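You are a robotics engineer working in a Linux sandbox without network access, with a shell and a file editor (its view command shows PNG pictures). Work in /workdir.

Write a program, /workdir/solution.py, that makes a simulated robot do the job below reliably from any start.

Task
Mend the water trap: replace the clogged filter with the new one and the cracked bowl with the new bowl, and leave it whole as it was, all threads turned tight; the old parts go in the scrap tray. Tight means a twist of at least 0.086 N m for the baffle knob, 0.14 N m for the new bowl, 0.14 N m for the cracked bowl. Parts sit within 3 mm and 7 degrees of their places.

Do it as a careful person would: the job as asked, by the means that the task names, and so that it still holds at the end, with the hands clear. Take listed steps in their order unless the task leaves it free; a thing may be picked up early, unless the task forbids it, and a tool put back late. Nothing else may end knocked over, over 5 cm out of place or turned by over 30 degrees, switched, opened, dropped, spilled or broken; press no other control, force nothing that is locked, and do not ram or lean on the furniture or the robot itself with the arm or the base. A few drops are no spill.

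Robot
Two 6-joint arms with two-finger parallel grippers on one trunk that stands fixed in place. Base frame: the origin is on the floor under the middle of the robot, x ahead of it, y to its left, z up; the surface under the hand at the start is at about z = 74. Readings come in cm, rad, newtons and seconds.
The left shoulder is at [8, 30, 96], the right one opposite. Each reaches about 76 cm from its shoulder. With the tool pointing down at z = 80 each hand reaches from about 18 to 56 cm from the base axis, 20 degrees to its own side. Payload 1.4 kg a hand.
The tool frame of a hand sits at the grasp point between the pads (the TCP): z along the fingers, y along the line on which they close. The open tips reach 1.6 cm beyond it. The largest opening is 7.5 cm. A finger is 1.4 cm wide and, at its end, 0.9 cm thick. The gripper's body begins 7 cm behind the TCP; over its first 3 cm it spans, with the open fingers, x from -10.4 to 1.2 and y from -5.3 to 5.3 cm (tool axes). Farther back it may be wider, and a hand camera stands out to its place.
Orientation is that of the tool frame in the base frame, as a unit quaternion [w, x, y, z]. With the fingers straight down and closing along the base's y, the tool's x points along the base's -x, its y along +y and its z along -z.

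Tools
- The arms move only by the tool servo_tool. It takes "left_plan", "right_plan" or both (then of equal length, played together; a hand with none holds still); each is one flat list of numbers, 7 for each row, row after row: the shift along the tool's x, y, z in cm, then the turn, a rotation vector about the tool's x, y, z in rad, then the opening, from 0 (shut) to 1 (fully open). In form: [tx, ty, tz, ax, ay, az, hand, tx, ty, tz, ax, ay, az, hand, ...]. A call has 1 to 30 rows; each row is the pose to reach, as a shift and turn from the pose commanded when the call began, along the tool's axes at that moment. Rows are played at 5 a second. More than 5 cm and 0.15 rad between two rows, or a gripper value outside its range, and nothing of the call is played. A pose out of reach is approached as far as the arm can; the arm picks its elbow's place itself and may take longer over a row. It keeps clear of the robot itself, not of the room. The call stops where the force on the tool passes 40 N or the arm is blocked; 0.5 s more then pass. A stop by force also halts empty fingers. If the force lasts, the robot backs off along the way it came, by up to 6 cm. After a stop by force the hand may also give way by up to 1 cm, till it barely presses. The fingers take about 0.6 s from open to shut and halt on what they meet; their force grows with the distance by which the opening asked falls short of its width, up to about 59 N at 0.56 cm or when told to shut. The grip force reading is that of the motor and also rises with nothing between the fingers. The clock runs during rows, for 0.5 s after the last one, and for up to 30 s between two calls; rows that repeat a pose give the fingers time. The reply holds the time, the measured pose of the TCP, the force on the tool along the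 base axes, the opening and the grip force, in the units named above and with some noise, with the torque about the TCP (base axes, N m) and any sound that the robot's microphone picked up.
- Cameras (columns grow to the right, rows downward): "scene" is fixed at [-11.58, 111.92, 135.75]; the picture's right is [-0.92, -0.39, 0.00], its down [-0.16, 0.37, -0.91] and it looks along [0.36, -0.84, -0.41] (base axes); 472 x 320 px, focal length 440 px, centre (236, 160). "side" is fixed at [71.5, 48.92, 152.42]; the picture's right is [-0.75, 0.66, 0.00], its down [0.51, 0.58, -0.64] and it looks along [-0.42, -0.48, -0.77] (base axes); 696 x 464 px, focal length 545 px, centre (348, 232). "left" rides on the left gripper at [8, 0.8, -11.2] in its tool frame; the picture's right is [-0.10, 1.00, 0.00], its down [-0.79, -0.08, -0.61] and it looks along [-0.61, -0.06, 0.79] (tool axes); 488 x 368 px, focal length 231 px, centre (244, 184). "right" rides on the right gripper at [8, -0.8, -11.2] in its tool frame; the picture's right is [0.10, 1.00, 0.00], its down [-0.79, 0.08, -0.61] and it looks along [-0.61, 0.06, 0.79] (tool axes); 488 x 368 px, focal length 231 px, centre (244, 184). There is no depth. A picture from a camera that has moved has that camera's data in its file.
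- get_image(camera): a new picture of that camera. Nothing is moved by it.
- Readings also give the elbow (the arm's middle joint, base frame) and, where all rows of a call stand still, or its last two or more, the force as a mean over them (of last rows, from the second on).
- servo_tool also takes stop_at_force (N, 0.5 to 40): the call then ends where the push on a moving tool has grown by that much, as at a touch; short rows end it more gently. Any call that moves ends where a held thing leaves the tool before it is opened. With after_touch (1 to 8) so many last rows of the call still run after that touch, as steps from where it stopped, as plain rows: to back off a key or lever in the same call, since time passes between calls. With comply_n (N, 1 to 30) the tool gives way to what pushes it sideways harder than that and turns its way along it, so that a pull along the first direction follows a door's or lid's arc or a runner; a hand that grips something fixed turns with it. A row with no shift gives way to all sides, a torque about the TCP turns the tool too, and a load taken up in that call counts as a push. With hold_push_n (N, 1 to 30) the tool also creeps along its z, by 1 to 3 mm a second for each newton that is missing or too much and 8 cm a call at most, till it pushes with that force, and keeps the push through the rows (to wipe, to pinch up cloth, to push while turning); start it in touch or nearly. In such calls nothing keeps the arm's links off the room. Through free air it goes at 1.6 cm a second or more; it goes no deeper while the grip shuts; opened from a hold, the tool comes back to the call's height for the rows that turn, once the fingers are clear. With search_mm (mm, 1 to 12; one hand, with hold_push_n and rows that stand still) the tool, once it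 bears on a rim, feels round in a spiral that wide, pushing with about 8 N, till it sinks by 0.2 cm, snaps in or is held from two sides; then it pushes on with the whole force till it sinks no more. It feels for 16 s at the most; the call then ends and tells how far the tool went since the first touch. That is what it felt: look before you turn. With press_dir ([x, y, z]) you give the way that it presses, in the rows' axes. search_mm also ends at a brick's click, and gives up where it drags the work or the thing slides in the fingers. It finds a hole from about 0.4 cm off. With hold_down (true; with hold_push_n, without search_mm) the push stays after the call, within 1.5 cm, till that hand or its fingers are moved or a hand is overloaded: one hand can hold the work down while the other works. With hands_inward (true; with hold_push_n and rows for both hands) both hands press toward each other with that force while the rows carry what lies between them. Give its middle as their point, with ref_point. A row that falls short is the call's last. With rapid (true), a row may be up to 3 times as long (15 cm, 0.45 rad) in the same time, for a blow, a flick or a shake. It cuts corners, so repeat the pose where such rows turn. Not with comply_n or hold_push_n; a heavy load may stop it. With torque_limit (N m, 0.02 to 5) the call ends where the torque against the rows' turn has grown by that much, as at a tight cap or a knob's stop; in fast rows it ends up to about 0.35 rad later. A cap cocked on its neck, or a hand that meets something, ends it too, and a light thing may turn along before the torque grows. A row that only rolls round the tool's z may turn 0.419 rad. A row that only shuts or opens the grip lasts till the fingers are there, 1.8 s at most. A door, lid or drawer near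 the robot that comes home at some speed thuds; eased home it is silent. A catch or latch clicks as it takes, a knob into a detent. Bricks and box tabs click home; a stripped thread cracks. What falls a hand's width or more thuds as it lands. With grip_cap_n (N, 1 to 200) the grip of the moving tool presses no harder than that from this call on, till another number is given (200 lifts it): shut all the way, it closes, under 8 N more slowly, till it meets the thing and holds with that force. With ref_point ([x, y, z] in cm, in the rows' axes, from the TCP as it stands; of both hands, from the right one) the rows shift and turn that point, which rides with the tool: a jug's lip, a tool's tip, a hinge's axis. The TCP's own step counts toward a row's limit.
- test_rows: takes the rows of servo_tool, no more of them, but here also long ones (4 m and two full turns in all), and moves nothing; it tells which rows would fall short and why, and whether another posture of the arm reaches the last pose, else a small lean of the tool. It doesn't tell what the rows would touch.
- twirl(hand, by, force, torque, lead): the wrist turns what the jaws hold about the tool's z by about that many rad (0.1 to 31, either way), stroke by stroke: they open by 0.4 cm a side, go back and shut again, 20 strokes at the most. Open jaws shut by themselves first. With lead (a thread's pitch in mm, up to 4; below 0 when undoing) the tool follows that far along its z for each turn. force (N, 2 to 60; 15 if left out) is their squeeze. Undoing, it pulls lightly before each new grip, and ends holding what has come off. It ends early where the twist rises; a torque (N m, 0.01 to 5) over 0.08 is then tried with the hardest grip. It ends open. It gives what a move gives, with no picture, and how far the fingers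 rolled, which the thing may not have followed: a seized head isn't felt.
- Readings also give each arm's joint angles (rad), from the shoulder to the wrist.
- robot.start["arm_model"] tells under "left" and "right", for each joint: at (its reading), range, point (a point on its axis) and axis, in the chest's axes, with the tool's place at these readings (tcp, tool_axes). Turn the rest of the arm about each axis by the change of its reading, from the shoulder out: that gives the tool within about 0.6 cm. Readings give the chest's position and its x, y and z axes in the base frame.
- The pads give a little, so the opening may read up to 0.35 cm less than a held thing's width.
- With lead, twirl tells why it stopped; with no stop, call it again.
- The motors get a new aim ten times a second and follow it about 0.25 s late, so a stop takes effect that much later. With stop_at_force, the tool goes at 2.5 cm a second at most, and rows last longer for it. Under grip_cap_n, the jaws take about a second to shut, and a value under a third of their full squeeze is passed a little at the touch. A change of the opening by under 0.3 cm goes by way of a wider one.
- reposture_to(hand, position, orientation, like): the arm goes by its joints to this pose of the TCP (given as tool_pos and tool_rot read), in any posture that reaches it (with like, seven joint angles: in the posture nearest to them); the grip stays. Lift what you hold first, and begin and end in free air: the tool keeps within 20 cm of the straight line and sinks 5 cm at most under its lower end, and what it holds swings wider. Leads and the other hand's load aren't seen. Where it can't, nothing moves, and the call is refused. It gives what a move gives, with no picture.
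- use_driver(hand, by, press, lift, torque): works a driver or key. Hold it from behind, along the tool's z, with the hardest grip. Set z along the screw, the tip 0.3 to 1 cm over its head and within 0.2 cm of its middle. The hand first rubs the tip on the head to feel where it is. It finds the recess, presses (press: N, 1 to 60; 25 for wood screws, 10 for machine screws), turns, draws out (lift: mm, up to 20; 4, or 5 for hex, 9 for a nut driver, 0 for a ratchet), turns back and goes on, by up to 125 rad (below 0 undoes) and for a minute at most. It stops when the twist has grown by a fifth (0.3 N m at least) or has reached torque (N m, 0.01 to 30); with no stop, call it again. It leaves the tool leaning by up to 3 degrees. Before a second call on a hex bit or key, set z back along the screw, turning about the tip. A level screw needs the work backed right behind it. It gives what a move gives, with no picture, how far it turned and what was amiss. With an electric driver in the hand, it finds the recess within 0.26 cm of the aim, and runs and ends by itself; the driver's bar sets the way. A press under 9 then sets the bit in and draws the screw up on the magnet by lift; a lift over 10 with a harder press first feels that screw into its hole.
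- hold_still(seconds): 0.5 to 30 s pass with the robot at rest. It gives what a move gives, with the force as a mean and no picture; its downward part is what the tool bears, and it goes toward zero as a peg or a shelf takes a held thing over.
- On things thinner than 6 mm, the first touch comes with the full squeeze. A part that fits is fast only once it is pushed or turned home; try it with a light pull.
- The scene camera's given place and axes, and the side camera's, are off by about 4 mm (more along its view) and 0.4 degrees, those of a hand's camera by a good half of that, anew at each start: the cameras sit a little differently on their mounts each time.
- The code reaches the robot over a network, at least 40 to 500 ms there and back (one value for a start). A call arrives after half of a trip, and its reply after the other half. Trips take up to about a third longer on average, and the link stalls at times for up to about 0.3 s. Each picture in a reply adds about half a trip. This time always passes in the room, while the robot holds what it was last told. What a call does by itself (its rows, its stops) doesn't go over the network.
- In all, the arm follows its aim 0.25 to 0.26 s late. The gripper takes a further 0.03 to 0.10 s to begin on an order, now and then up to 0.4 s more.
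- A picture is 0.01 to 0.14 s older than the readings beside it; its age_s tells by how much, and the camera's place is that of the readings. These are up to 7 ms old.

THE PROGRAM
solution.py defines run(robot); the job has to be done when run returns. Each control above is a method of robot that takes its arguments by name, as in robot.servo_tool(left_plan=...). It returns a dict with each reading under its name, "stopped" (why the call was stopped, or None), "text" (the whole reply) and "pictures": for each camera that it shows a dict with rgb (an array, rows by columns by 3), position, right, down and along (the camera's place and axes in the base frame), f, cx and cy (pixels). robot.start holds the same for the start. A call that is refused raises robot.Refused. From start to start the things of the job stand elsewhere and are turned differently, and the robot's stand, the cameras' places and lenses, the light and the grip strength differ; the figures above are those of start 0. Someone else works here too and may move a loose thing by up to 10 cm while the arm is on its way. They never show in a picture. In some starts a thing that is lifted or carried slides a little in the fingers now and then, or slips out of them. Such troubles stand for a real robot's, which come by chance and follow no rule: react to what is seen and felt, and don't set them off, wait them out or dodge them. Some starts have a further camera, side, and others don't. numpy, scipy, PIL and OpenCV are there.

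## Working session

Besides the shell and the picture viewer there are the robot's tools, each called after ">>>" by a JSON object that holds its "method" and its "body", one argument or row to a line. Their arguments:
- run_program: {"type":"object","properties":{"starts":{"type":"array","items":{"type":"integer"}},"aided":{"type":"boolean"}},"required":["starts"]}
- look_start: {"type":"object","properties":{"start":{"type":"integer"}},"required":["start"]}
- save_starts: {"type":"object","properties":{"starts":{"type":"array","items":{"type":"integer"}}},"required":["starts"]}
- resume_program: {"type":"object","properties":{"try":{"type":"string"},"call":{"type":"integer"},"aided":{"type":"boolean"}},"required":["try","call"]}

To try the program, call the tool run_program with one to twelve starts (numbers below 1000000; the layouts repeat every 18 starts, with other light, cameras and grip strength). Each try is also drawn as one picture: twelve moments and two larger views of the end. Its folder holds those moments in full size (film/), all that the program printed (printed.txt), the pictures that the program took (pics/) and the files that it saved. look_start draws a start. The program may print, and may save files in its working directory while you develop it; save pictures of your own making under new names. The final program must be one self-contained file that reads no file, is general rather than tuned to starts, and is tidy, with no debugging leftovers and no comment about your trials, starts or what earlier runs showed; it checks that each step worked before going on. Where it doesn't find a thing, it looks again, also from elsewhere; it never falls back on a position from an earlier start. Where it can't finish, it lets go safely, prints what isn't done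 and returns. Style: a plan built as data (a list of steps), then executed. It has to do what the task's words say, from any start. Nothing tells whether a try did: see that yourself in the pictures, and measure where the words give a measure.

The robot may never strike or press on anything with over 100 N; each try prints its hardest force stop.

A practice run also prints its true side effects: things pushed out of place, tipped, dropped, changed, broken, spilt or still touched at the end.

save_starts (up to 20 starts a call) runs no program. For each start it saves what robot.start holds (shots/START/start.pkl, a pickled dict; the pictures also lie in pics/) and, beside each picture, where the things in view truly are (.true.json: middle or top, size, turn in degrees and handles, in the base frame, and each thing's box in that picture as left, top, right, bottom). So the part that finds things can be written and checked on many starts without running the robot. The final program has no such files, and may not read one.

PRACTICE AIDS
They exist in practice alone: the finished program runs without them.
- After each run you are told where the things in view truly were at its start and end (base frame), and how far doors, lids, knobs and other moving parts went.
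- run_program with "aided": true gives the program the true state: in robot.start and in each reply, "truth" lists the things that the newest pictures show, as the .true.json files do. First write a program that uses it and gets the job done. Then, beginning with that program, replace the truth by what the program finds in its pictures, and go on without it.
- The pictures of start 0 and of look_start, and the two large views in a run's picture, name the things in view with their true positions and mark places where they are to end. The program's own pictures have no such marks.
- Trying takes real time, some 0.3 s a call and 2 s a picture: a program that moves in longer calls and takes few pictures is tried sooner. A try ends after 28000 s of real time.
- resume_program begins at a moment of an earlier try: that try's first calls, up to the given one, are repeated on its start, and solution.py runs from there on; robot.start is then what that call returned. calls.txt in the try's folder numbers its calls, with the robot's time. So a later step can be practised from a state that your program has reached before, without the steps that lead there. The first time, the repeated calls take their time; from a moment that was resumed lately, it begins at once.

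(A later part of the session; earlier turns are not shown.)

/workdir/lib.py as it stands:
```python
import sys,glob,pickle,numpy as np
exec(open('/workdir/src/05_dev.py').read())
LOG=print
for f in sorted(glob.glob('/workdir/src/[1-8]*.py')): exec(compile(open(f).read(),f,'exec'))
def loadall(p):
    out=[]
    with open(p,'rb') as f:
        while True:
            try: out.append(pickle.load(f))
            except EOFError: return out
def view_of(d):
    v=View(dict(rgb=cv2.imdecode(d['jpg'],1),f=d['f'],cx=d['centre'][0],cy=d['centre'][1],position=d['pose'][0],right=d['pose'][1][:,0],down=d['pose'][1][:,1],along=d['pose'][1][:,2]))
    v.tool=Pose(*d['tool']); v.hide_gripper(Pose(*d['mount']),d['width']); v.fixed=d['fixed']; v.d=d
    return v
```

```bash
cd /workdir && n=$(grep -n 'choose baffle knob 5.08' runs/029_start6/log.txt | cut -d: -f1); sed -n "$n,$((n+16))p" runs/029_start6/log.txt | sed 's/array(//g' | cut -c1-170; n=$(grep -n 'head 279' runs/029_start6/log.txt | cut -d: -f1); sed -n "$((n-8)),$((n+5))p" runs/029_start6/log.txt | sed 's/array(//g'| cut -c1-170
cat > t27.py <<'E'
from data import *
V=loadall('runs/029_start6/views.pkl')
def crop(d,c=(244,175),h=90,z=3):
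    im=cv2.imdecode(d['jpg'],1)[...,::-1]; return cv2.resize(im[c[1]-h:c[1]+h,c[0]-h:c[0]+h],None,fx=z,fy=z,interpolation=cv2.INTER_CUBIC)
row=[]
for d in V:
    if 240<d['n']<252 or 395<d['n']<412:
        t={t['name']:np.array(t['centre'])-d['true_board'] for t in d['truth'] if 'centre' in t}
        print(d['n'],d['tool'][0],d['tool'][1][:,2],d['width'],t.get('baffle knob'),t.get('water trap head'))
E
python3 t27.py
```

```text
choose baffle knob 5.08 ('right', [-10.56,  14.42,   1.87]), [ 0.26,  0.45, -0.85]), 2.2)
travel right [-10.56  14.42  10.5 ] yaw 1.0 lift 1 short 0.00
fix right pw 0.80 n 695 surprise 1 [ 0.    0.   -0.01] [-0.15 -0.08 -0.1 ]
   confirm baffle knob q 0.63 shown 1.00 ([ 0.01,  0.01, -0.06]), 'E[ 0.03  0.13 -0.07] t0')
spot scrap tray 0.00 None None
fix right pw 0.88 n 772 surprise 2 [ 0.06 -0.03  0.01] [ 0.04 -0.07 -0.09]
   confirm baffle knob q 0.64 shown 1.00 ([-0.01, -0.01, -0.06]), 'E[ 0.02  0.12 -0.07] t0')
fix right pw 0.81 n 702 surprise 4 [-0.06  0.   -0.06] [-0.03  0.05  0.11]
   confirm baffle knob q 0.54 shown 1.00 ([ 0.03, -0.03, -0.02]), 'E[ 0.05  0.09 -0.03] t0')
fix right pw 0.81 n 754 surprise 4 [ 0.01 -0.02 -0.02] [-0.01  0.07  0.02]
   gripped baffle knob 2.53
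   confirm baffle knob q 0.49 shown 1.00 ([ 0.3 ,  0.4 , -0.22]), 'E[ 0.26  0.5  -0.23] t0')
fix right pw 0.89 n 796 surprise 1 [-0.02 -0.01  0.03] [-0.02 -0.09 -0.01]
   in hand baffle knob q 0.37 of 0.49 shift 0.04 err E[0.34 0.48 0.01] t0 w 2.53
travel right [-5.54  0.54 13.23] yaw 1.0 lift 2 short 0.00
fix right pw 0.90 n 617 surprise 1 [ 0.05 -0.    0.09] [ 0.06 -0.01 -0.02]
   in hand baffle knob q 0.55 of 0.49 shift 0.03 err E[0.28 0.4  0.05] t0 w 2.53
   in hand baffle knob q 0.79 of 0.63 shift 0.03 err E[-0.01 -0.04  0.  ] t1 w 2.46
     miss [0.07 0.06] above 0.61
     miss [-0.03 -0.02] above 0.58
     dipped [ 0.   -0.01 -0.16]
     dipped [ 0.01  0.03 -0.2 ]
fix right pw 0.84 n 1469 surprise 8 [0.03 0.03 0.07] [ 0.1  -0.07  0.02]
   in hand baffle knob q 0.75 of 0.63 shift 0.03 err E[0.06 0.   0.01] t2 w 2.46
fix right pw 0.87 n 1473 surprise 5 [ 0.03  0.04 -0.03] [ 0.1  -0.07  0.  ]
   head 279 still 85.0 risen 127.5 rise [0.08 0.1  0.28] E[ 0.46 -0.11 -0.55] t1
fix right pw 0.86 n 1466 surprise 2 [-0.01  0.    0.05] [ 0.04  0.07 -0.02]
   in hand baffle knob q 0.75 of 0.63 shift 0.02 err E[ 0.08 -0.02 -0.05] t1 w 2.46
     miss [ 0.09 -0.08] above 0.06
     miss [ 0.01 -0.13] above 0.13
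     miss [ 0.03 -0.1 ] above 0.13
241 [-10.34  14.16  10.31] [ 0.26  0.45 -0.86] 4.8 [-10.3  14.8   0.7] [-5.5  1.5  3.7]
243 [-10.29  14.46   4.97] [ 0.26  0.45 -0.85] 4.8 [-10.3  14.8   0.7] [-5.5  1.5  3.7]
246 [-10.43  14.34   2.02] [ 0.26  0.45 -0.85] 4.8 [-10.3  14.8   0.7] [-5.5  1.5  3.7]
248 [-10.44  14.35   2.03] [ 0.26  0.45 -0.85] 2.53 [-10.2  14.8   0.7] [-5.5  1.5  3.7]
250 [-10.45  14.33   5.76] [ 0.26  0.45 -0.85] 2.53 [-10.3  14.8   4.4] [-5.5  1.5  3.7]
397 [-4.93  1.65  9.44] [ 0.26 -0.16 -0.95] 2.46 [-5.   1.6  8.4] [-5.5  1.6  4.3]
401 [-4.89  1.61  9.31] [ 0.25 -0.15 -0.96] 2.46 [-5.   1.6  8.3] [-5.5  1.6  4.1]
408 [-4.9   1.57  9.33] [ 0.25 -0.15 -0.96] 2.46 [-5.   1.5  8.3] [-5.5  1.5  4.2]
```

```bash
cd /workdir && cat > t27.py <<'E'
from data import *
V=loadall('runs/029_start6/views.pkl')
def crop(d,c=(244,175),h=70,z=3):
    im=cv2.imdecode(d['jpg'],1)[...,::-1]; return cv2.resize(im[c[1]-h:c[1]+h,c[0]-h:c[0]+h],None,fx=z,fy=z,interpolation=cv2.INTER_CUBIC)
row=[]
for d in V:
    if d['n'] in (246,248) or 383<d['n']<402:
        t={t['name']:np.array(t['centre'])-d['true_board'] for t in d['truth'] if 'centre' in t}
        print(d['n'],d['tool'][0],d['tool'][1][:,2],d['width'],t.get('baffle knob'),t.get('water trap head'))
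        row.append(crop(d))
cv2.imwrite('view/a.png',np.vstack([np.hstack(row[:4]),np.hstack((row[4:]+row)[:4])]))
C=loadall('runs/029_start6/calls.pkl')
for c in C:
    if 388<c[0]<402: print(c[0],c[1],c[3]['right_tool_pos'],c[3]['right_joint angles'],c[3]['right_ft_force'])
E
python3 t27.py
```

```text
246 [-10.43  14.34   2.02] [ 0.26  0.45 -0.85] 4.8 [-10.3  14.8   0.7] [-5.5  1.5  3.7]
248 [-10.44  14.35   2.03] [ 0.26  0.45 -0.85] 2.53 [-10.2  14.8   0.7] [-5.5  1.5  3.7]
389 [-4.99  1.6   9.85] [ 0.26 -0.15 -0.95] 2.46 [-5.   1.6  8.8] [-5.4  1.5  3.7]
393 [-5.01  1.55  9.16] [ 0.26 -0.16 -0.95] 2.46 [-5.1  1.5  8.1] [-5.4  1.5  3.7]
397 [-4.93  1.65  9.44] [ 0.26 -0.16 -0.95] 2.46 [-5.   1.6  8.4] [-5.5  1.6  4.3]
401 [-4.89  1.61  9.31] [ 0.25 -0.15 -0.96] 2.46 [-5.   1.6  8.3] [-5.5  1.6  4.1]
390 servo_tool [45.67, 1.17, 84.75] [0.84, 0.925, 0.0, 1.087, 1.086, 1.85, -1.772] [1.2, 2.3, 0.2]
391 servo_tool [45.54, 1.05, 84.02] [0.841, 0.941, 0.0, 1.086, 1.086, 1.85, -1.772] [-3.4, -4.3, 2.5]
392 servo_tool [45.54, 1.09, 83.97] [0.841, 0.942, 0.0, 1.086, 1.084, 1.852, -1.773] [-2.5, -3.1, 2.5]
394 servo_tool [45.68, 1.16, 84.33] [0.84, 0.942, 0.0, 1.07, 1.096, 1.85, -1.773] [2.8, 2.7, -3.5]
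395 servo_tool [45.68, 1.13, 84.38] [0.84, 0.942, 0.0, 1.068, 1.1, 1.85, -1.773] [-0.2, -0.4, -4.4]
396 servo_tool [45.71, 1.1, 84.42] [0.838, 0.941, 0.0, 1.066, 1.101, 1.85, -1.773] [-0.8, -0.1, -4.4]
398 servo_tool [45.79, 0.97, 84.69] [0.833, 0.939, 0.0, 1.056, 1.114, 1.838, -1.773] [0.7, 0.5, -4.8]
399 servo_tool [45.82, 1.02, 84.26] [0.833, 0.935, 0.0, 1.079, 1.086, 1.836, -1.775] [5.3, 4.6, -2.1]
400 servo_tool [45.79, 1.04, 84.21] [0.833, 0.937, 0.0, 1.079, 1.086, 1.836, -1.775] [-0.8, -0.9, -1.7]
```

View /workdir/view/a.png

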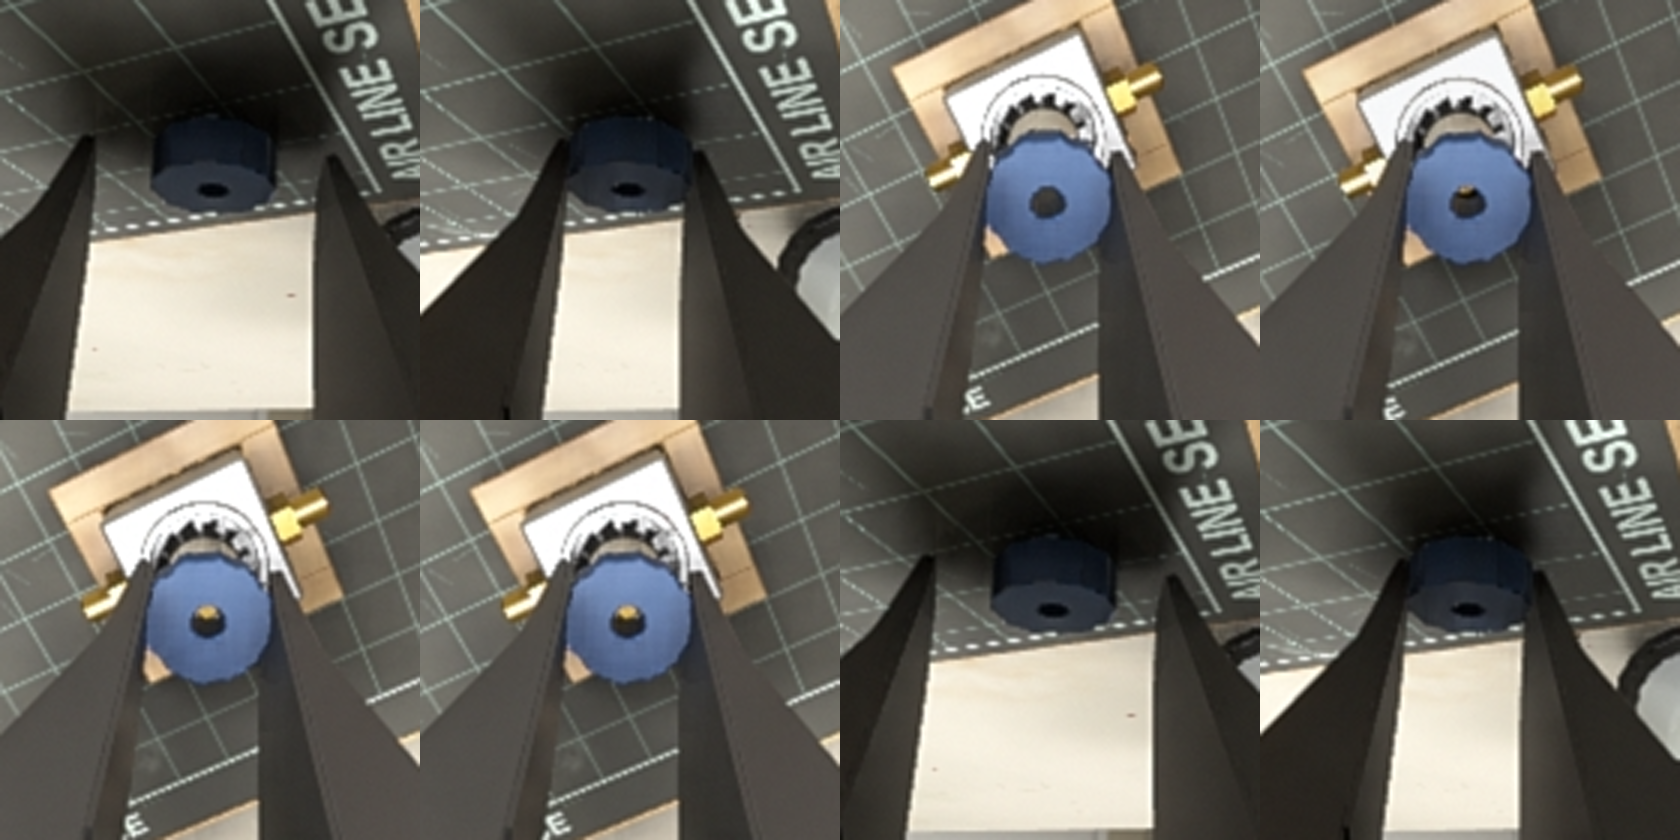

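```bash
cd /workdir && ls && wc -l src/*.py && ls runs | tail -8
```

```text
A.pkl
build.py
cal1.py
cal2.py
cal3.py
cal4.py
data.py
dev.py
exp
fing.py
fing2.py
fr.pkl
fr1.py
fr2.py
fr3.py
lg.sh
lib.py
mont.py
old
pics
runs
shots
solution.py
src
start0
t1.py
t10.py
t11.py
t12.py
t13.py
t2.py
t20.py
t21.py
t22.py
t23.py
t24.py
t25.py
t26.py
t27.py
t3.py
t4.py
t5.py
t6.py
t7.py
t8.py
t9.py
t_anchor.py
tr.py
view
    47 src/05_dev.py
   141 src/10_base.py
   250 src/20_view.py
   390 src/30_arm.py
   130 src/35_shapes.py
   228 src/40_things.py
   230 src/50_sight.py
   260 src/55_watch.py
   206 src/60_job.py
   274 src/70_trap.py
    51 src/90_run.py
  2207 total
027_start4
027_start6
028_start13
028_start6
029_start0
029_start16
029_start4
029_start6
```

```bash
cd /workdir && cat src/10_base.py src/30_arm.py
```

```text
"""Mends the water trap: new filter and new bowl on, old ones into the scrap tray.

Lengths are in cm. The world frame lies at the middle of the repair board's top face, square with its
grid. The grid gives the true pose of each hand camera, which corrects the arms' readings as they go.
"""
import functools
import itertools
from dataclasses import dataclass

import cv2
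import numpy as np
from scipy import ndimage as ndi
from scipy.linalg import block_diag
from scipy.optimize import least_squares
from scipy.spatial.transform import Rotation

EX, EY, EZ = np.eye(3)
DOWN = np.diag([-1.0, 1.0, -1.0])


class Trouble(Exception):
    """A step did not work; back tells how many steps before it have to be done again."""

    def __init__(self, words, back=0):
        super().__init__(words)
        self.back = back


# ---------------------------------------------------------------- geometry

def skew(a):
    return np.array([[0.0, -a[2], a[1]], [a[2], 0.0, -a[0]], [-a[1], a[0], 0.0]])


def turn(w):
    """Rotation matrix of a rotation vector."""
    return cv2.Rodrigues(np.asarray(w, float))[0]


def turn_of(R):
    """Rotation vector of a rotation matrix."""
    return Rotation.from_matrix(R).as_rotvec()


def squared_up(M):
    u, _, vt = np.linalg.svd(np.asarray(M, float))
    return u @ vt


def unit(v):
    v = np.asarray(v, float)
    return v / np.maximum(np.linalg.norm(v, axis=-1, keepdims=True), 1e-12)


def norm(v):
    return float(np.linalg.norm(v))


def heading(angle):
    return np.array([np.cos(angle), np.sin(angle), 0.0])


def wrap(angle):
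    return (angle + np.pi) % (2 * np.pi) - np.pi


def at_height(p, z):
    return np.array([p[0], p[1], z], float)


def angle_between(a, b):
    return float(np.arccos(np.clip(unit(a) @ unit(b), -1.0, 1.0)))


def swing(a, b):
    """The shortest rotation that takes direction a to direction b."""
    return turn(unit(np.cross(a, b)) * angle_between(a, b))


def transposed(M):
    return np.swapaxes(M, -1, -2)


@dataclass
class Pose:
    """A place and an orientation, or a batch of them."""
    p: np.ndarray
    R: np.ndarray

    def __matmul__(self, other):
        return Pose(self.p + (self.R @ other.p[..., None])[..., 0], self.R @ other.R)

    def __getitem__(self, k):
        return Pose(self.p[k], self.R[k])

    def inverse(self):
        return Pose(-(transposed(self.R) @ self.p[..., None])[..., 0], transposed(self.R))

    def place(self, points):
        return (self.p if self.p.ndim == 1 else self.p[:, None]) + np.asarray(points, float) @ transposed(self.R)

    def local(self, points):
        return (np.asarray(points, float) - self.p) @ self.R

    def moved(self, shift):
        return Pose(self.p + shift, self.R)

    def nudged(self, d):
        """Shifted by d[:3] and turned about its own origin by d[3:], in the outer frame's axes."""
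        return Pose(self.p + d[:3], turn(d[3:]) @ self.R)

    def gap_to(self, other):
        return np.concatenate([other.p - self.p, turn_of(other.R @ transposed(self.R))], -1)

    @property
    def axis(self):
        return self.R[..., 2]


def batch(poses):
    return Pose(np.array([pose.p for pose in poses]), np.array([pose.R for pose in poses]))


def turned(w):
    return Pose(np.zeros(3), turn(w))


def along(foot, axis=EZ):
    """A frame at foot with z along the axis and y level."""
    bearing = np.arctan2(axis[1], axis[0])
    return Pose(np.asarray(foot, float), turn(EZ * bearing) @ turn(EY * angle_between(axis, EZ)))


def hand_pose(p, yaw, lean=0.0):
    """Fingers down at p with the camera looking towards yaw; a positive lean brings the camera over p."""
    return Pose(np.asarray(p, float), turn(EZ * yaw) @ turn(EY * lean) @ DOWN)


def yaw_of(tool):
    return np.arctan2(-tool.R[..., 0, 1], tool.R[..., 1, 1])


# ---------------------------------------------------------------- the arms

JOINTS = [0, 1, 3, 4, 5, 6]
STRAIGHT_ELBOW = 0.24
TRUNK_FRONT, TRUNK_TOP = 16.6, 95.0


class Chain:
    """Kinematics of one arm as its motors read it, in the base frame."""

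    def __init__(self, start, name):
        model = start["arm_model"][name]
        chest = Pose(np.array(start["chest position"], float), np.array(start["chest axes"], float).T)
        self.zero = np.array(model["at"])[JOINTS]
        self.low, self.high = np.array(model["range"])[JOINTS].T
        self.low[2] = STRAIGHT_ELBOW
        self.points = chest.place(np.array(model["point"])[JOINTS])
        self.axes = unit(np.array(model["axis"])[JOINTS] @ chest.R.T)
        self.tool = chest @ Pose(np.array(model["tcp"], float), squared_up(np.array(model["tool_axes"]).T))

    def forward(self, q):
        """The tool's pose and the Jacobian."""
        R, t = np.broadcast_to(np.eye(3), q.shape[:-1] + (3, 3)), np.zeros(3)
        axes, points = np.empty((2,) + q.shape + (3,))
        for j, K in enumerate(map(skew, self.axes)):
            angle = q[..., j, None, None] - self.zero[j]
            axes[..., j, :], points[..., j, :] = R @ self.axes[j], R @ self.points[j] + t
            R = R @ (np.eye(3) + np.sin(angle) * K + (1 - np.cos(angle)) * (K @ K))
            t = points[..., j, :] - R @ self.points[j]
        tool = Pose(R @ self.tool.p + t, R @ self.tool.R)
        return tool, transposed(np.concatenate([np.cross(axes, tool.p[..., None, :] - points), axes], -1))

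    def inverse(self, goal, seed):
        """Joint angles for a pose, not a number where it is out of reach."""
        q = seed.copy()
        for _ in range(25):
            tool, J = self.forward(q)
            gap = tool.gap_to(goal)
            there = np.abs(gap * [1, 1, 1, 20, 20, 20]).max(-1, keepdims=True) < 2e-3
            if there.all():
                break
            step = np.linalg.solve(transposed(J) @ J + 1e-6 * np.eye(6), transposed(J) @ gap[..., None])[..., 0]
            q = q + step / np.maximum(1.0, np.abs(step).max(-1, keepdims=True) / 0.5)
            q[..., 2] = np.maximum(q[..., 2], STRAIGHT_ELBOW + 0.03)
        return np.where(there, q, np.nan)

    def room(self, q):
        """How far the nearest joint is from its end, or the hand from the trunk (rad; 1 cm counts 0.04)."""
        tool = self.forward(q)[0]
        body, camera = tool.place(BODY_HULL), tool.place([CAMERA_MOUNT.p * [1, 0, 1]])[..., 0, :]
        trunk = np.maximum(body[..., 0] - TRUNK_FRONT, body[..., 2] - TRUNK_TOP).min(-1)
        shoulder = np.linalg.norm((camera - self.points[0])[..., :2], axis=-1) - 11.5
        shoulder = np.maximum(shoulder, camera[..., 2] - TRUNK_TOP - 10.0)
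        platform = np.maximum(camera[..., 0] - TRUNK_FRONT - 2.5, camera[..., 2] - TRUNK_TOP + 2.0)
        ends = (np.minimum(q - self.low, self.high - q) * [1, 1, 0.4, 1, 1, 1]).min(-1)
        return np.nan_to_num(np.minimum(ends, 0.04 * np.min([trunk, shoulder, platform], 0)), nan=-9.0)


class Calibration:
    """Kalman filter that learns where the tool truly is for given motor readings.

    State: joint offsets, sag under gravity, play in the gears, the shoulder's pose, a turn of the
    tool frame, and an error that holds only near the present posture.
    """
    OFFSET, SAG, PLAY, SHOULDER, TOOL, LOCAL = (slice(0, 6), slice(6, 12), slice(12, 18), slice(18, 24),
                                                slice(24, 27), slice(27, 33))
    LOCAL_SPREAD = np.array([0.09] * 3 + [0.0025] * 3)
    SPREAD = np.r_[0.02, 0.02, 0.02, 0.05, 0.05, 0.05, 0.0, 0.015, 0.02, 0.03, 0.0, 0.0, [0.0012] * 6,
                   2.0, 2.0, 0.5, 0.012, 0.015, 0.03, [0.004] * 3, LOCAL_SPREAD]

    def __init__(self, chain, board):
        self.chain, self.board = chain, np.array(board, float)
        self.x = np.zeros(33)
        self.x[self.PLAY] = [-0.0028, -0.0008, 0.0, -0.001, -0.0015, -0.0015]
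        self.P = np.diag(self.SPREAD ** 2)

    def bend(self, q, way):
        """What the joints truly have beyond their readings, and the load that each bears."""
        tool, J = self.chain.forward(q)
        weight_at = (tool.R @ [-4.4, 0.0, -14.0])[..., None, :]
        load = (J[..., 2, :] + np.cross(transposed(J[..., 3:, :]), weight_at)[..., 2]) / 40
        return self.x[self.OFFSET] + self.x[self.SAG] * load + self.x[self.PLAY] * way, load

    def shoulder(self):
        centre = self.chain.points[0]
        d = self.x[self.SHOULDER]
        R = turn(d[3:])
        return Pose(centre + d[:3] - R @ centre - self.board, R)

    def predict(self, q, way):
        """The tool's true pose in the world, and its derivative by the state."""
        bend, load = self.bend(q, way)
        tool, J = self.chain.forward(q + bend)
        frame = self.shoulder()
        J = np.vstack([frame.R @ J[:3], frame.R @ J[3:]])
        base = np.eye(6)
        base[:3, 3:] = -skew(frame.R @ (tool.p - self.chain.points[0]))
        tool = frame @ tool @ turned(self.x[self.TOOL])
        H = np.hstack([J, J * load, J * way, base, np.vstack([np.zeros((3, 3)), tool.R]), np.eye(6)])
        return tool.nudged(self.x[self.LOCAL]), H

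    def solve(self, goal, seed, way):
        """Motor readings at which the tool truly has this pose."""
        plain = goal.nudged(-self.x[self.LOCAL]) @ turned(-self.x[self.TOOL])
        true = self.chain.inverse(self.shoulder().inverse() @ plain, seed + self.x[self.OFFSET])
        return true - self.bend(true - self.x[self.OFFSET], way)[0]

    def travel(self, change):
        """Lets the local error fade as the posture changes."""
        keep = np.ones(33)
        keep[self.LOCAL] = np.exp(-norm(change) / 0.6 - 0.01)
        self.x *= keep
        self.P = self.P * np.outer(keep, keep)
        self.P[self.LOCAL, self.LOCAL] += np.diag(self.LOCAL_SPREAD ** 2 * (1 - keep[self.LOCAL] ** 2))

    def doubt(self, share):
        """Gives up a share of what was learnt."""
        self.P = self.P + share * np.diag(self.SPREAD ** 2)

    def spread(self, q, way):
        H = self.predict(q, way)[1]
        return H @ self.P @ H.T

    def learn(self, q, way, seen, covariance):
        prior = self.x.copy()
        for _ in range(3):
            tool, H = self.predict(q, way)
            gain = self.P @ H.T @ np.linalg.inv(H @ self.P @ H.T + covariance)
            self.x = prior + gain @ (tool.gap_to(seen) + H @ (self.x - prior))
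        self.P = self.P - gain @ H @ self.P
        self.P = (self.P + self.P.T) / 2


def eased(length, speed):
    """The share of a way that lies behind after each row, starting and ending gently."""
    for count in itertools.count(2):
        k = np.arange(count)
        steps = np.minimum(np.minimum(0.6 * (k + 0.7), 0.45 * (k[::-1] + 0.4)), 0.2 * speed)
        if steps.sum() >= length:
            return np.cumsum(steps) / steps.sum()


class Arm:
    """One arm, moved to true poses in the world with the friction of its joints allowed for."""

    def __init__(self, robot, name, board):
        self.robot, self.name = robot, name
        self.side = 1 if name == "left" else -1
        self.chain = Chain(robot.start, name)
        self.calibration = Calibration(self.chain, board)
        self.mount = nominal_mount(self.side)
        self.q = self.chain.zero.copy()
        self.way = np.zeros(6)
        self.read(robot.start)
        self.aim = self.q.copy()
        self.grip = 1.0
        self.stiff = np.zeros(6)
        self.unsure = np.zeros(6)
        self.anchored = False
        self.parked = False
        self.stopped = None
        self.mat_colours = []

    def read(self, reply):
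        self.reply = reply
        q = np.array(reply[self.name + "_joint angles"], float)[JOINTS]
        tool, J = self.chain.forward(q)
        gap = np.array(reply[self.name + "_tool_pos"]) - tool.p
        q += J[:3].T @ np.linalg.solve(J[:3] @ J[:3].T + 100 * np.eye(3), gap)
        self.calibration.travel(q - self.q)
        self.q = q
        self.width = reply[self.name + "_width"]

    @property
    def pose(self):
        return self.calibration.predict(self.q, self.way)[0]

    @property
    def shoulder(self):
        return self.calibration.shoulder().place(self.chain.points[0])

    @property
    def yaw(self):
        return yaw_of(self.pose)

    def bearing(self, point):
        """The direction from the shoulder to a point."""
        d = np.asarray(point) - self.shoulder
        return np.arctan2(d[..., 1], d[..., 0])

    def joints_for(self, goal):
        bearing = self.bearing(goal.place([[-4.4, 0.0, -18.0]])[..., 0, :])
        roll = wrap(yaw_of(goal) - bearing)
        seed = np.stack(np.broadcast_arrays(-self.side * bearing, 0.5, 1.5, 1.0, np.pi / 2, self.side * roll), -1)
        return self.calibration.solve(goal, seed, np.zeros(6))

    def room(self, goal):
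        return self.chain.room(self.joints_for(goal))

    def line(self, goals, speed, start=None):
        """Joint angles row by row along straight lines through the goals."""
        q = self.q if start is None else start
        way, least = self.way, min(self.chain.room(q) - 0.01, 0.0)
        poses = [self.calibration.predict(q, way)[0]] + list(goals)
        gaps = [a.gap_to(b) for a, b in zip(poses, poses[1:])]
        ends = np.r_[0.0, np.cumsum([max(norm(g[:3]), 20 * norm(g[3:]), 1e-4) for g in gaps])]
        path = []
        for s in eased(ends[-1], speed) * ends[-1]:
            k = min(np.searchsorted(ends, s) - 1, len(gaps) - 1)
            goal = poses[k].nudged(gaps[k] * (s - ends[k]) / (ends[k + 1] - ends[k]))
            near = self.calibration.solve(goal, q, way)
            if self.chain.room(near) < least:
                raise Trouble(f"the {self.name} arm does not reach {np.round(goal.p, 1)}")
            way = self.ways(near - q, way)
            q = self.calibration.solve(goal, near, way)
            path.append(q if np.isfinite(q).all() else near)
            q = path[-1]
        return path

    def arch(self, end, lift, speed=16.0):
        """Joint angles row by row, straight to the end's but with the arm raised on the way."""
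        change = end - self.q
        s = eased(norm(change * [40, 40, 30, 20, 20, 20]) + 60 * lift, speed)
        bump = np.sin(np.pi / 2 * np.minimum(np.minimum(s, 1 - s) / 0.3, 1.0))
        slow = s - lift / (lift + 0.1) * np.sin(2 * np.pi * s) / (2 * np.pi)
        return self.q + slow[:, None] * change - lift * bump[:, None] * np.eye(6)[1]

    def friction(self, q):
        """The middle and half the width of the band of aims within which each joint sticks."""
        load = abs(self.calibration.bend(q, 0.0)[1][1]) - 0.95
        return (q + 1e-3 * np.array([0.0, -3.3, -3.5 - 8 * load, 0.7 + 7 * load, 0.0, 0.0]),
                1e-3 * np.array([6.0 - 6 * load, 24.6 + 22.5 * load, 16.0, 12.5, 15.5, 14.5]))

    @staticmethod
    def ways(change, before):
        return np.clip(before + change / 0.002, -1, 1)

    def leads(self, path):
        """The aims that take the joints along a path: each is led by what its friction takes up."""
        q, (middle, slack) = self.q, self.friction(self.q)
        lead, aims = np.clip((self.aim - middle) / slack, -1, 1), []
        for row in path:
            lead, q = self.ways(row - q, lead), row
            middle, slack = self.friction(q)
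            aims.append(middle + slack * lead)
        return aims

    def play(self, aims, opening=None, rest=1, **options):
        """Sends the motors' aims as rows. False where the call was stopped."""
        grip = self.grip if opening is None else float(np.clip(opening / FULL_OPENING, 0, 1))
        rows, last = [], self.aim
        for aim in aims:
            aim = np.clip(aim, self.chain.low + 0.03, self.chain.high - 0.015)
            gap = self.chain.forward(last)[0].gap_to(self.chain.forward(aim)[0])
            parts = int(max(norm(gap[:3]) / 4.5, norm(gap[3:]) / 0.142)) + 1
            rows += [last + (aim - last) * (k + 1) / parts for k in range(parts)]
            last = aim
        rows += [last] * rest
        for first in range(0, len(rows), 30):
            origin, plan, start = self.chain.forward(self.aim)[0].inverse(), [], self.q
            for aim in rows[first:first + 30]:
                step = origin @ self.chain.forward(aim)[0]
                plan += [*step.p, *turn_of(step.R), grip]
            self.read(self.robot.servo_tool(**{self.name + "_plan": [float(v) for v in plan]}, **options))
            middle, slack = self.friction(self.q)
            pull = np.clip(1.5 * (aim - middle) / slack, -1, 1)
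            self.way = np.where(np.abs(pull) == 1, pull, self.ways(self.q - start, self.way))
            self.aim, self.grip = aim, grip
            self.stopped = self.reply["stopped"]
            if self.stopped:
                self.settle()
                return False
            if "out of reach" in self.reply["text"]:
                self.aim, self.unsure = np.clip(aim, middle - slack, middle + slack), np.ones(6)
                return False
        return True

    def settle(self):
        """Makes the pose at which the arm rests after a stop the commanded one."""
        self.read(self.robot.hold_still(seconds=0.6))
        self.aim = self.q.copy()
        tool = self.chain.forward(self.q)[0]
        x, y, z, w = Rotation.from_matrix(tool.R).as_quat().tolist()
        try:
            self.read(self.robot.reposture_to(hand=self.name, position=tool.p.tolist(), orientation=[w, x, y, z],
                                              like=self.reply[self.name + "_joint angles"]))
        except self.robot.Refused:
            self.unsure = np.ones(6)

    def go(self, *goals, speed=12.0, **options):
        """Moves to the goals one after the other, in straight lines."""
        path = []
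        for goal in goals:
            path += self.line([goal], speed, path[-1] if path else None)
        return self.follow(path, **options)

    def follow(self, path, **options):
        start, aims = self.q, self.leads(path)
        if not self.play(aims, **options):
            return False
        middle, slack = self.friction(path[-1])
        gain = self.unsure * (np.abs(aims[-1] - middle) > 0.99 * slack) * (np.abs(self.q - start) > 0.02)
        self.aim = self.aim + gain * np.clip(self.q - path[-1], -0.02, 0.02)
        self.unsure = self.unsure / (1 + gain)
        return True

    def glide(self, goals, speed=13.0, **options):
        """Moves through the goals without halting."""
        return self.play(self.leads(self.line(goals, speed)), **options)

    def relax(self, **options):
        """Takes the pull off all joints, so that friction holds them firmly."""
        return self.play([self.friction(self.q)[0]], **options)

    def trim(self, shift, point):
        """Shifts a point of the tool sideways by the wrist alone, which moves more finely than the arm."""
        tool, H = self.calibration.predict(self.q, self.way)
        J = H[:3, 3:5] + np.cross(H[3:, 3:5].T, tool.R @ point).T
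        change = np.zeros(6)
        change[3:5] = np.linalg.solve(J[:2], shift[:2])
        middle, slack = self.friction(self.q + change)
        pull = middle + np.sign(change) * (np.abs(change) > 0.0012) * (slack + self.stiff)
        before = self.q
        self.play([pull, pull, pull, middle], rest=0)
        short = (before + change - self.q) * np.sign(change)
        self.stiff = np.clip(self.stiff + 0.6 * np.clip(short, -0.004, 0.004) * (np.abs(change) > 0.0012), -0.006, 0.008)

    def dip_way(self, point):
        """Where a point of the tool goes for each cm that the shoulder alone lowers it."""
        tool, H = self.calibration.predict(self.q, self.way)
        way = H[:3, 1] + np.cross(H[3:, 1], tool.R @ point)
        return way / -way[2], -1 / way[2]

    def dip(self, depth, point):
        """Lowers the tool by the shoulder alone: along a known line, however the joint sticks and slips."""
        change = self.dip_way(point)[1] * depth
        middle, slack = self.friction(self.q)
        joint = np.eye(6)[1]
        count = int(abs(depth) / 0.15) + 2
        return self.play([middle + joint * (np.sign(change) * slack[1] + change * (k + 1) / count) for k in range(count)])

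    def jaws(self, opening, rest=3, **options):
        return self.play([], opening, rest, **options)

    def look(self):
        """A picture from the hand's camera, placed in the world by the board's grid where that shows."""
        view = View(self.robot.get_image(camera=self.name)["pictures"][self.name])
        view.hide_gripper(self.mount, self.width)
        q = self.chain.inverse(view.told @ nominal_mount(self.side).inverse(), self.q)
        if np.abs(q - self.q).max() < 0.02:
            self.q = q
        view.fixed = self.fix(view)
        view.tool = self.pose
        view.pose = view.tool @ self.mount
        if view.fixed:
            blurred = cv2.medianBlur(view.rgb.astype(np.uint8), 7)
            self.mat_colours.append(np.median(view.pick(blurred, view.on_grid), 0))
        KEEP(self, view)  # DEV
        return view

    def fix(self, view):
        grid, tool = Grid(view), self.pose
        spread = self.calibration.spread(self.q, self.way)
        doubt = np.degrees(np.sqrt(np.diag(spread)[3:]).max())
        searches = [(9.0, 1.5, (-1.2, -0.6, 0.0, 0.6, 1.2))] if doubt > 1.5 else [
            (0.75, 0.75, (-0.3, 0.0, 0.3)), (3.0, 1.0, (-0.5, 0.0, 0.5))]
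        for search in searches:
            camera, power = grid.lock(tool @ self.mount, tool.p, *search)
            if power < 0.45:
                continue
            camera, covariance, count = grid.refine(camera, endless=not self.anchored)
            if count < (300 if doubt > 1.5 else 60):
                continue
            seen = camera @ self.mount.inverse()
            carry = np.eye(6)
            carry[:3, 3:] = -skew(seen.p - camera.p)
            covariance = carry @ covariance @ carry.T * ((1 if self.anchored else 6) + (150 / count) ** 2)
            covariance += np.diag([0.01] * 3 + [0.0005] * 3) ** 2
            gap = tool.gap_to(seen)
            surprise = gap @ np.linalg.solve(spread + covariance, gap)
            LOG('fix', self.name, 'pw %.2f n %d surprise %.0f' % (power, count, surprise), np.round(gap[:3], 2), np.round(np.degrees(gap[3:]), 2))  # DEV
            if surprise < count / 6 or count > 300 and search is searches[-1]:
                if surprise > 60:
                    self.calibration.doubt(min(surprise / 2000, 1.0))
                self.calibration.learn(self.q, self.way, seen, covariance)
                return True
        LOG('no fix', self.name, 'pw %.2f' % power)  # DEV
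        return False
```

```bash
cd /workdir && cat src/40_things.py
```

```text
# ---------------------------------------------------------------- the things on the bench

@dataclass
class Kind:
    """How a part is gripped and where it belongs. Pinch counts from its foot, other heights from the board.

    On the trap its foot has to slip over an edge at each of the entries, rests at loose, and is home at seat.
    Lying on its side, its axis falls by slope.
    """
    width: float
    pinch: float
    rise: float
    entries: tuple
    loose: float
    seat: float
    pitch: float = 0.0
    tight: float = 0.0
    force: float = 0.0
    slope: float = 0.0


STUD_TOP = 7.5
BOWL = Kind(width=4.05, pinch=2.9, rise=6.0, entries=(8.0, 3.9), loose=3.4, seat=3.0,
            pitch=0.2, tight=0.14, force=22.0, slope=0.03)
KNOB = Kind(width=2.55, pinch=1.0, rise=4.0, entries=(STUD_TOP,), loose=7.2, seat=6.6,
            pitch=0.1, tight=0.086, force=35.0)
FILTER = Kind(width=1.85, pinch=1.4, rise=4.5, entries=(STUD_TOP,), loose=4.2, seat=4.2)


def bowl_shape(wall, dome):
    return Round((0.0, 1.85, "black"), (0.0, 2.2, "black"), (1.0, 2.2, "black"), (1.12, 2.09, wall),
                 (5.2, 2.07, wall), (5.5, 1.97, dome), (5.8, 1.66, dome), (6.1, 1.1, dome),
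                 (6.35, 0.36, "amber"), (7.15, 0.34, "amber"), (7.15, 0.0))


def filter_shape(side, end):
    return Round((0.0, 0.33, end), (0.0, 0.95, side), (2.4, 0.95, end), (2.4, 0.33))


KNOB_SHAPE = Round((0.0, 0.3, "blue"), (0.0, 0.8, "blue"), (0.22, 1.26, "blue"), (1.38, 1.28, "blue"), (1.38, 0.31))
HEAD = Round((3.0, 0.0, None), (3.0, 1.76, "pale"), (3.88, 1.76, "pale"), (3.88, 1.46, "black"), (3.88, 1.1, None),
             (4.2, 0.95, None), (4.2, 0.27, "amber"), (7.4, 0.28, "amber"), (STUD_TOP, 0.2, "amber"), (STUD_TOP, 0.0))
HEAD_RINGS = ((0.0, 4.0), (2.6, 4.0), (3.0, 2.8), (3.0, 1.8), (4.0, 1.8), (4.0, 1.0), (4.2, 1.0), (4.2, 0.3), (STUD_TOP, 0.3))
NEST_HALF = np.array([3.4, 3.4, 1.1])
TRAY_HALF = np.array([7.5, 5.5, 2.5])
TRAY_FLOOR = 0.4
LEAFLET_FOOT, LEAFLET_SLOPE = 18.0, 0.55
TABLE_SPAN = np.array([-32.0, 19.0])


@dataclass
class Part:
    """A thing on the bench, seen where a match has enough quality.

    Each of its marks catches the eye: a shade, its height and its radius (below 0 for a hole).
    """
    name: str
    shape: object
    enough: float
    marks: list = None
    kind: Kind = None
    pose: Pose = None
    last_place: np.ndarray = None

    def lose(self, place):
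        self.pose, self.last_place = None, place

    @property
    def middle(self):
        return self.pose.place(EZ * self.shape.height / 2)

    @property
    def upright(self):
        return self.pose.axis[2] > 0.95


class Bench:
    """What is known of the things in the world, and how far points are from them."""

    def __init__(self):
        self.head = Part("trap head", HEAD, 0.35)
        self.tray = Part("scrap tray", Box(TRAY_HALF[:2] - 0.06, (0.2, 2.4), "red"), 0.42, [("red", 1.2, 5.0)])
        self.parts = {part.name: part for part in (
            Part("cracked bowl", bowl_shape("smoky", "amber"), 0.38, [("amber", 5.0, 2.0)], BOWL),
            Part("baffle knob", KNOB_SHAPE, 0.45, [("blue", 0.9, 1.3)], KNOB),
            Part("clogged filter", filter_shape("brown", "brown"), 0.42, [("brown", 1.2, 1.0)], FILTER),
            Part("new filter", filter_shape("pale", "white"), 0.55, [("white", 2.4, -0.4), ("white", 1.5, 0.9)], FILTER),
            Part("new bowl", bowl_shape("clear", "clear"), 0.38, [("amber", 6.7, 0.4), ("black", 0.5, 1.8)], BOWL))}

    @property
    def trap(self):
        return self.head.pose.p

    def in_tray(self, point, margin=0.0):
        return self.tray.pose is not None and bool(np.all(np.abs(self.tray.pose.local(point)[:2]) < TRAY_HALF[:2] - margin))

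    def on_trap(self, part, pose=None):
        pose = pose or part.pose
        return pose is not None and self.head.pose is not None and norm((pose.p - self.trap)[:2]) < 0.8 and pose.p[2] > 2.5

    def loose_things(self):
        """The things that someone may have moved."""
        parts = [part for part in self.parts.values() if part.pose is not None and not self.on_trap(part)]
        return [self.tray] + [part for part in parts if not self.in_tray(part.middle)]

    def level(self, point, part=None):
        """The height of what a thing at this place would stand on."""
        if part is self.parts["cracked bowl"] and self.head.pose is None:
            return BOWL.seat
        if self.in_tray(point) and part is not self.tray:
            return self.tray.pose.p[2] + TRAY_FLOOR
        return 0.0 if np.all(np.abs(point[:2]) < BOARD_HALF) else TABLE_Z

    def resting(self, part, pose):
        """The nearest pose in which a part stands or lies on what is under it."""
        middle = pose.place(EZ * part.shape.height / 2)
        if part is self.tray:
            return Pose(at_height(middle, self.level(middle, part)), turn(EZ * np.arctan2(pose.R[1, 0], pose.R[0, 0])))
        if self.on_trap(part, pose):
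            return along(middle - EZ * part.shape.height / 2)
        if abs(pose.axis[2]) > 0.7:
            axis, height = unit(pose.axis * EZ), part.shape.height / 2
        else:
            axis = unit(unit(at_height(pose.axis, 0.0)) - EZ * part.kind.slope)
            height = part.shape.radius - 2.6 * part.kind.slope
        return along(at_height(middle, self.level(middle, part) + height) - axis * part.shape.height / 2, axis)

    def floor_gap(self, points):
        gaps = [points[..., 2] - TABLE_Z, box_distance(points + EZ, np.r_[BOARD_HALF + 0.5, 1.0])]
        if self.tray.pose is not None:
            gaps.append(box_distance(self.tray.pose.local(points), np.r_[TRAY_HALF[:2], TRAY_FLOOR]))
        return np.min(gaps, 0)

    def gap(self, points, without=None):
        gaps = [LEAFLET_FOOT + LEAFLET_SLOPE * points[..., 2] - points[..., 0]]
        if self.head.pose is not None and without is not self.head:
            gaps.append(box_distance(points - self.trap, NEST_HALF))
            gaps.append(ring_distance(points, along(self.trap), HEAD_RINGS))
        if self.tray.pose is not None and without is not self.tray:
            y = self.tray.pose.local(points)
            gaps.append(outside(np.abs(box_distance(y, TRAY_HALF[:2]) + 0.2) - 0.2, y[..., 2] - TRAY_HALF[2]))
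        gaps += [ring_distance(points, part.pose, part.shape.rings) for part in self.parts.values()
                 if part.pose is not None and part is not without]
        return np.min(gaps, 0)


# ---------------------------------------------------------------- grips

PINCH = np.array([-0.15, 0.0, 0.85])
SPINS = np.arange(24) * np.pi / 12
LEANS = np.array([0.0, 0.3, 0.55, 0.85, -0.3, -0.55, -0.8, np.pi / 2, -np.pi / 2])
# Slices through a finger from the tip back: z, how far it reaches along -x, and its thickness.
FINGER_SLICES = ((1.6, 0.7, 0.6), (1.25, 1.25, 0.7), (0.3, 2.4, 0.8), (-0.6, 4.4, 0.9), (-1.5, 6.2, 1.1),
                 (-2.3, 6.6, 1.4), (-3.3, 7.4, 2.0), (-4.2, 8.6, 2.5), (-5.2, 10.2, 3.0))
FINGER_POINTS = np.array([[x, y, z] for z, back, thick in FINGER_SLICES for y in (0.0, thick / 2, thick)
                          for x in np.linspace(0.55, -back, int(back / 1.2) + 2)])
BODY_POINTS = np.array([*itertools.product(np.linspace(-10.8, 1.6, 7), np.linspace(-6.0, 6.0, 7), [-6.4]),
                        *itertools.product((-8.8, -7.3, -5.8), (-2.4, -0.8, 0.8, 2.4), [-4.2]),
                        *itertools.product((-11.0, -4.4, 2.0), (-6.5, 0.0, 6.5), (-10.5,)),
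                        *itertools.product((-10.0, 1.0), (-4.0, 4.0), (-15.0, -20.0)),
                        *[[x, y, z] for x, z in ((5.8, -11.8), (10.0, -9.4), (11.5, -11.7)) for y in (-2.6, 0.0, 2.6)]])
SIGHT_RAYS = np.array([[u, v, 1.0] for u in (-0.9, -0.45, 0.0, 0.45, 0.9) for v in (-0.7, -0.45, -0.2)])


def hand_points(opening):
    finger = FINGER_POINTS + EY * opening / 2
    return np.vstack([finger, finger * [1, -1, 1], BODY_POINTS])


def grip(kind, spin, lean):
    """The tool in the frame of the part that it pinches."""
    R = hand_pose(np.zeros(3), spin, lean).R
    return Pose(EZ * kind.pinch - R @ PINCH, R)


def ease_of(arm, bench, tools, opening, rise, without=None, margin=0.3):
    """How well the hand can come down to each of these poses and go up again; -inf where it cannot."""
    merit = np.full(len(tools.p), -np.inf)
    k = np.nonzero((np.abs(tools.R[:, 2, 1]) < 0.15) & (tools.axis[:, 2] < -0.6))[0]
    k = k[bench.floor_gap(tools[k].place(hand_points(opening))).min(-1) > margin - 0.18]
    if not len(k):
        return merit
    tools = tools[k]
    points = tools.place(hand_points(opening))
    gap = np.min([bench.gap(points + EZ * h, without).min(-1) for h in (0.0, rise / 2, rise)], 0)
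    room = np.minimum(arm.room(tools), arm.room(tools.moved(EZ * rise)))
    camera = tools @ arm.mount
    rays = SIGHT_RAYS @ transposed(camera.R)
    ground = camera.p[:, None] + rays * camera.p[:, None, 2:] / np.maximum(-rays[..., 2:], 0.3)
    sight = (np.all(np.abs(ground[..., :2]) < BOARD_HALF - 1, -1) & (rays[..., 2] < -0.3)).mean(1)
    good = np.minimum(gap / 1.2, 1.0) + np.minimum(room / 0.2, 1.0) + np.minimum(2 * sight, 1.0)
    merit[k] = np.where((gap > margin) & (room > margin / 10), good, -np.inf)
    return merit


def pinched(inside):
    """The pose of a round part in the hand, squared up by the pads and spun so that its y is the tool's."""
    axis = unit(inside.axis * [1, 0, 1])
    return Pose(inside.p, np.column_stack([np.cross(EY, axis), EY, axis]))


def grasps(arm, bench, part, pose, spare):
    """All grips on a part with this pose, the jaws wider than it by spare, and their merits by lean and spin."""
    opening = part.kind.width + spare
    tools = pose @ batch([grip(part.kind, spin, lean) for lean in LEANS for spin in SPINS])
    low = bench.floor_gap(tools.place(hand_points(opening))).min(-1)
    tools = tools.moved(EZ * np.clip(0.22 - low, 0.0, 0.35 if spare > 2.0 else 0.65)[:, None])
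    return tools, ease_of(arm, bench, tools, opening, part.kind.rise, part).reshape(len(LEANS), -1)


def placings(arm, bench, part, site, inside, held=False):
    """The best tool pose that brings a part with this pose in the hand to a site, and its merit.

    On the bench it may be set down a little tipped; once it is held, any way that gets it down will do.
    """
    kind, tips = part.kind, np.zeros(1)
    if site.axis[2] > 0.95 and site.p[2] < 1.0:
        tips = np.array([0.0, 0.25, -0.25] + [0.6, -0.6, 1.1, -1.1] * held)
    stands = batch([Pose(EZ * part.shape.radius * abs(np.sin(tip)), turn(EZ * spin) @ turn(EY * tip))
                    for tip in tips for spin in SPINS])
    tools = site @ stands @ inside.inverse()
    drop = np.clip(0.13 - bench.floor_gap(tools.place(hand_points(kind.width + 1.6))).min(-1), 0.0, 1.5 if held else 0.1)
    tools = tools.moved(EZ * drop[:, None])
    merit = ease_of(arm, bench, tools, kind.width + 1.6, kind.rise, part, 0.1 if held else 0.3)
    merit -= 8 * np.abs(np.repeat(tips, len(SPINS))) + 3 * drop + 0.1 * np.abs(wrap(yaw_of(tools) - arm.yaw))
    return tools[merit.argmax()], merit.max()
```

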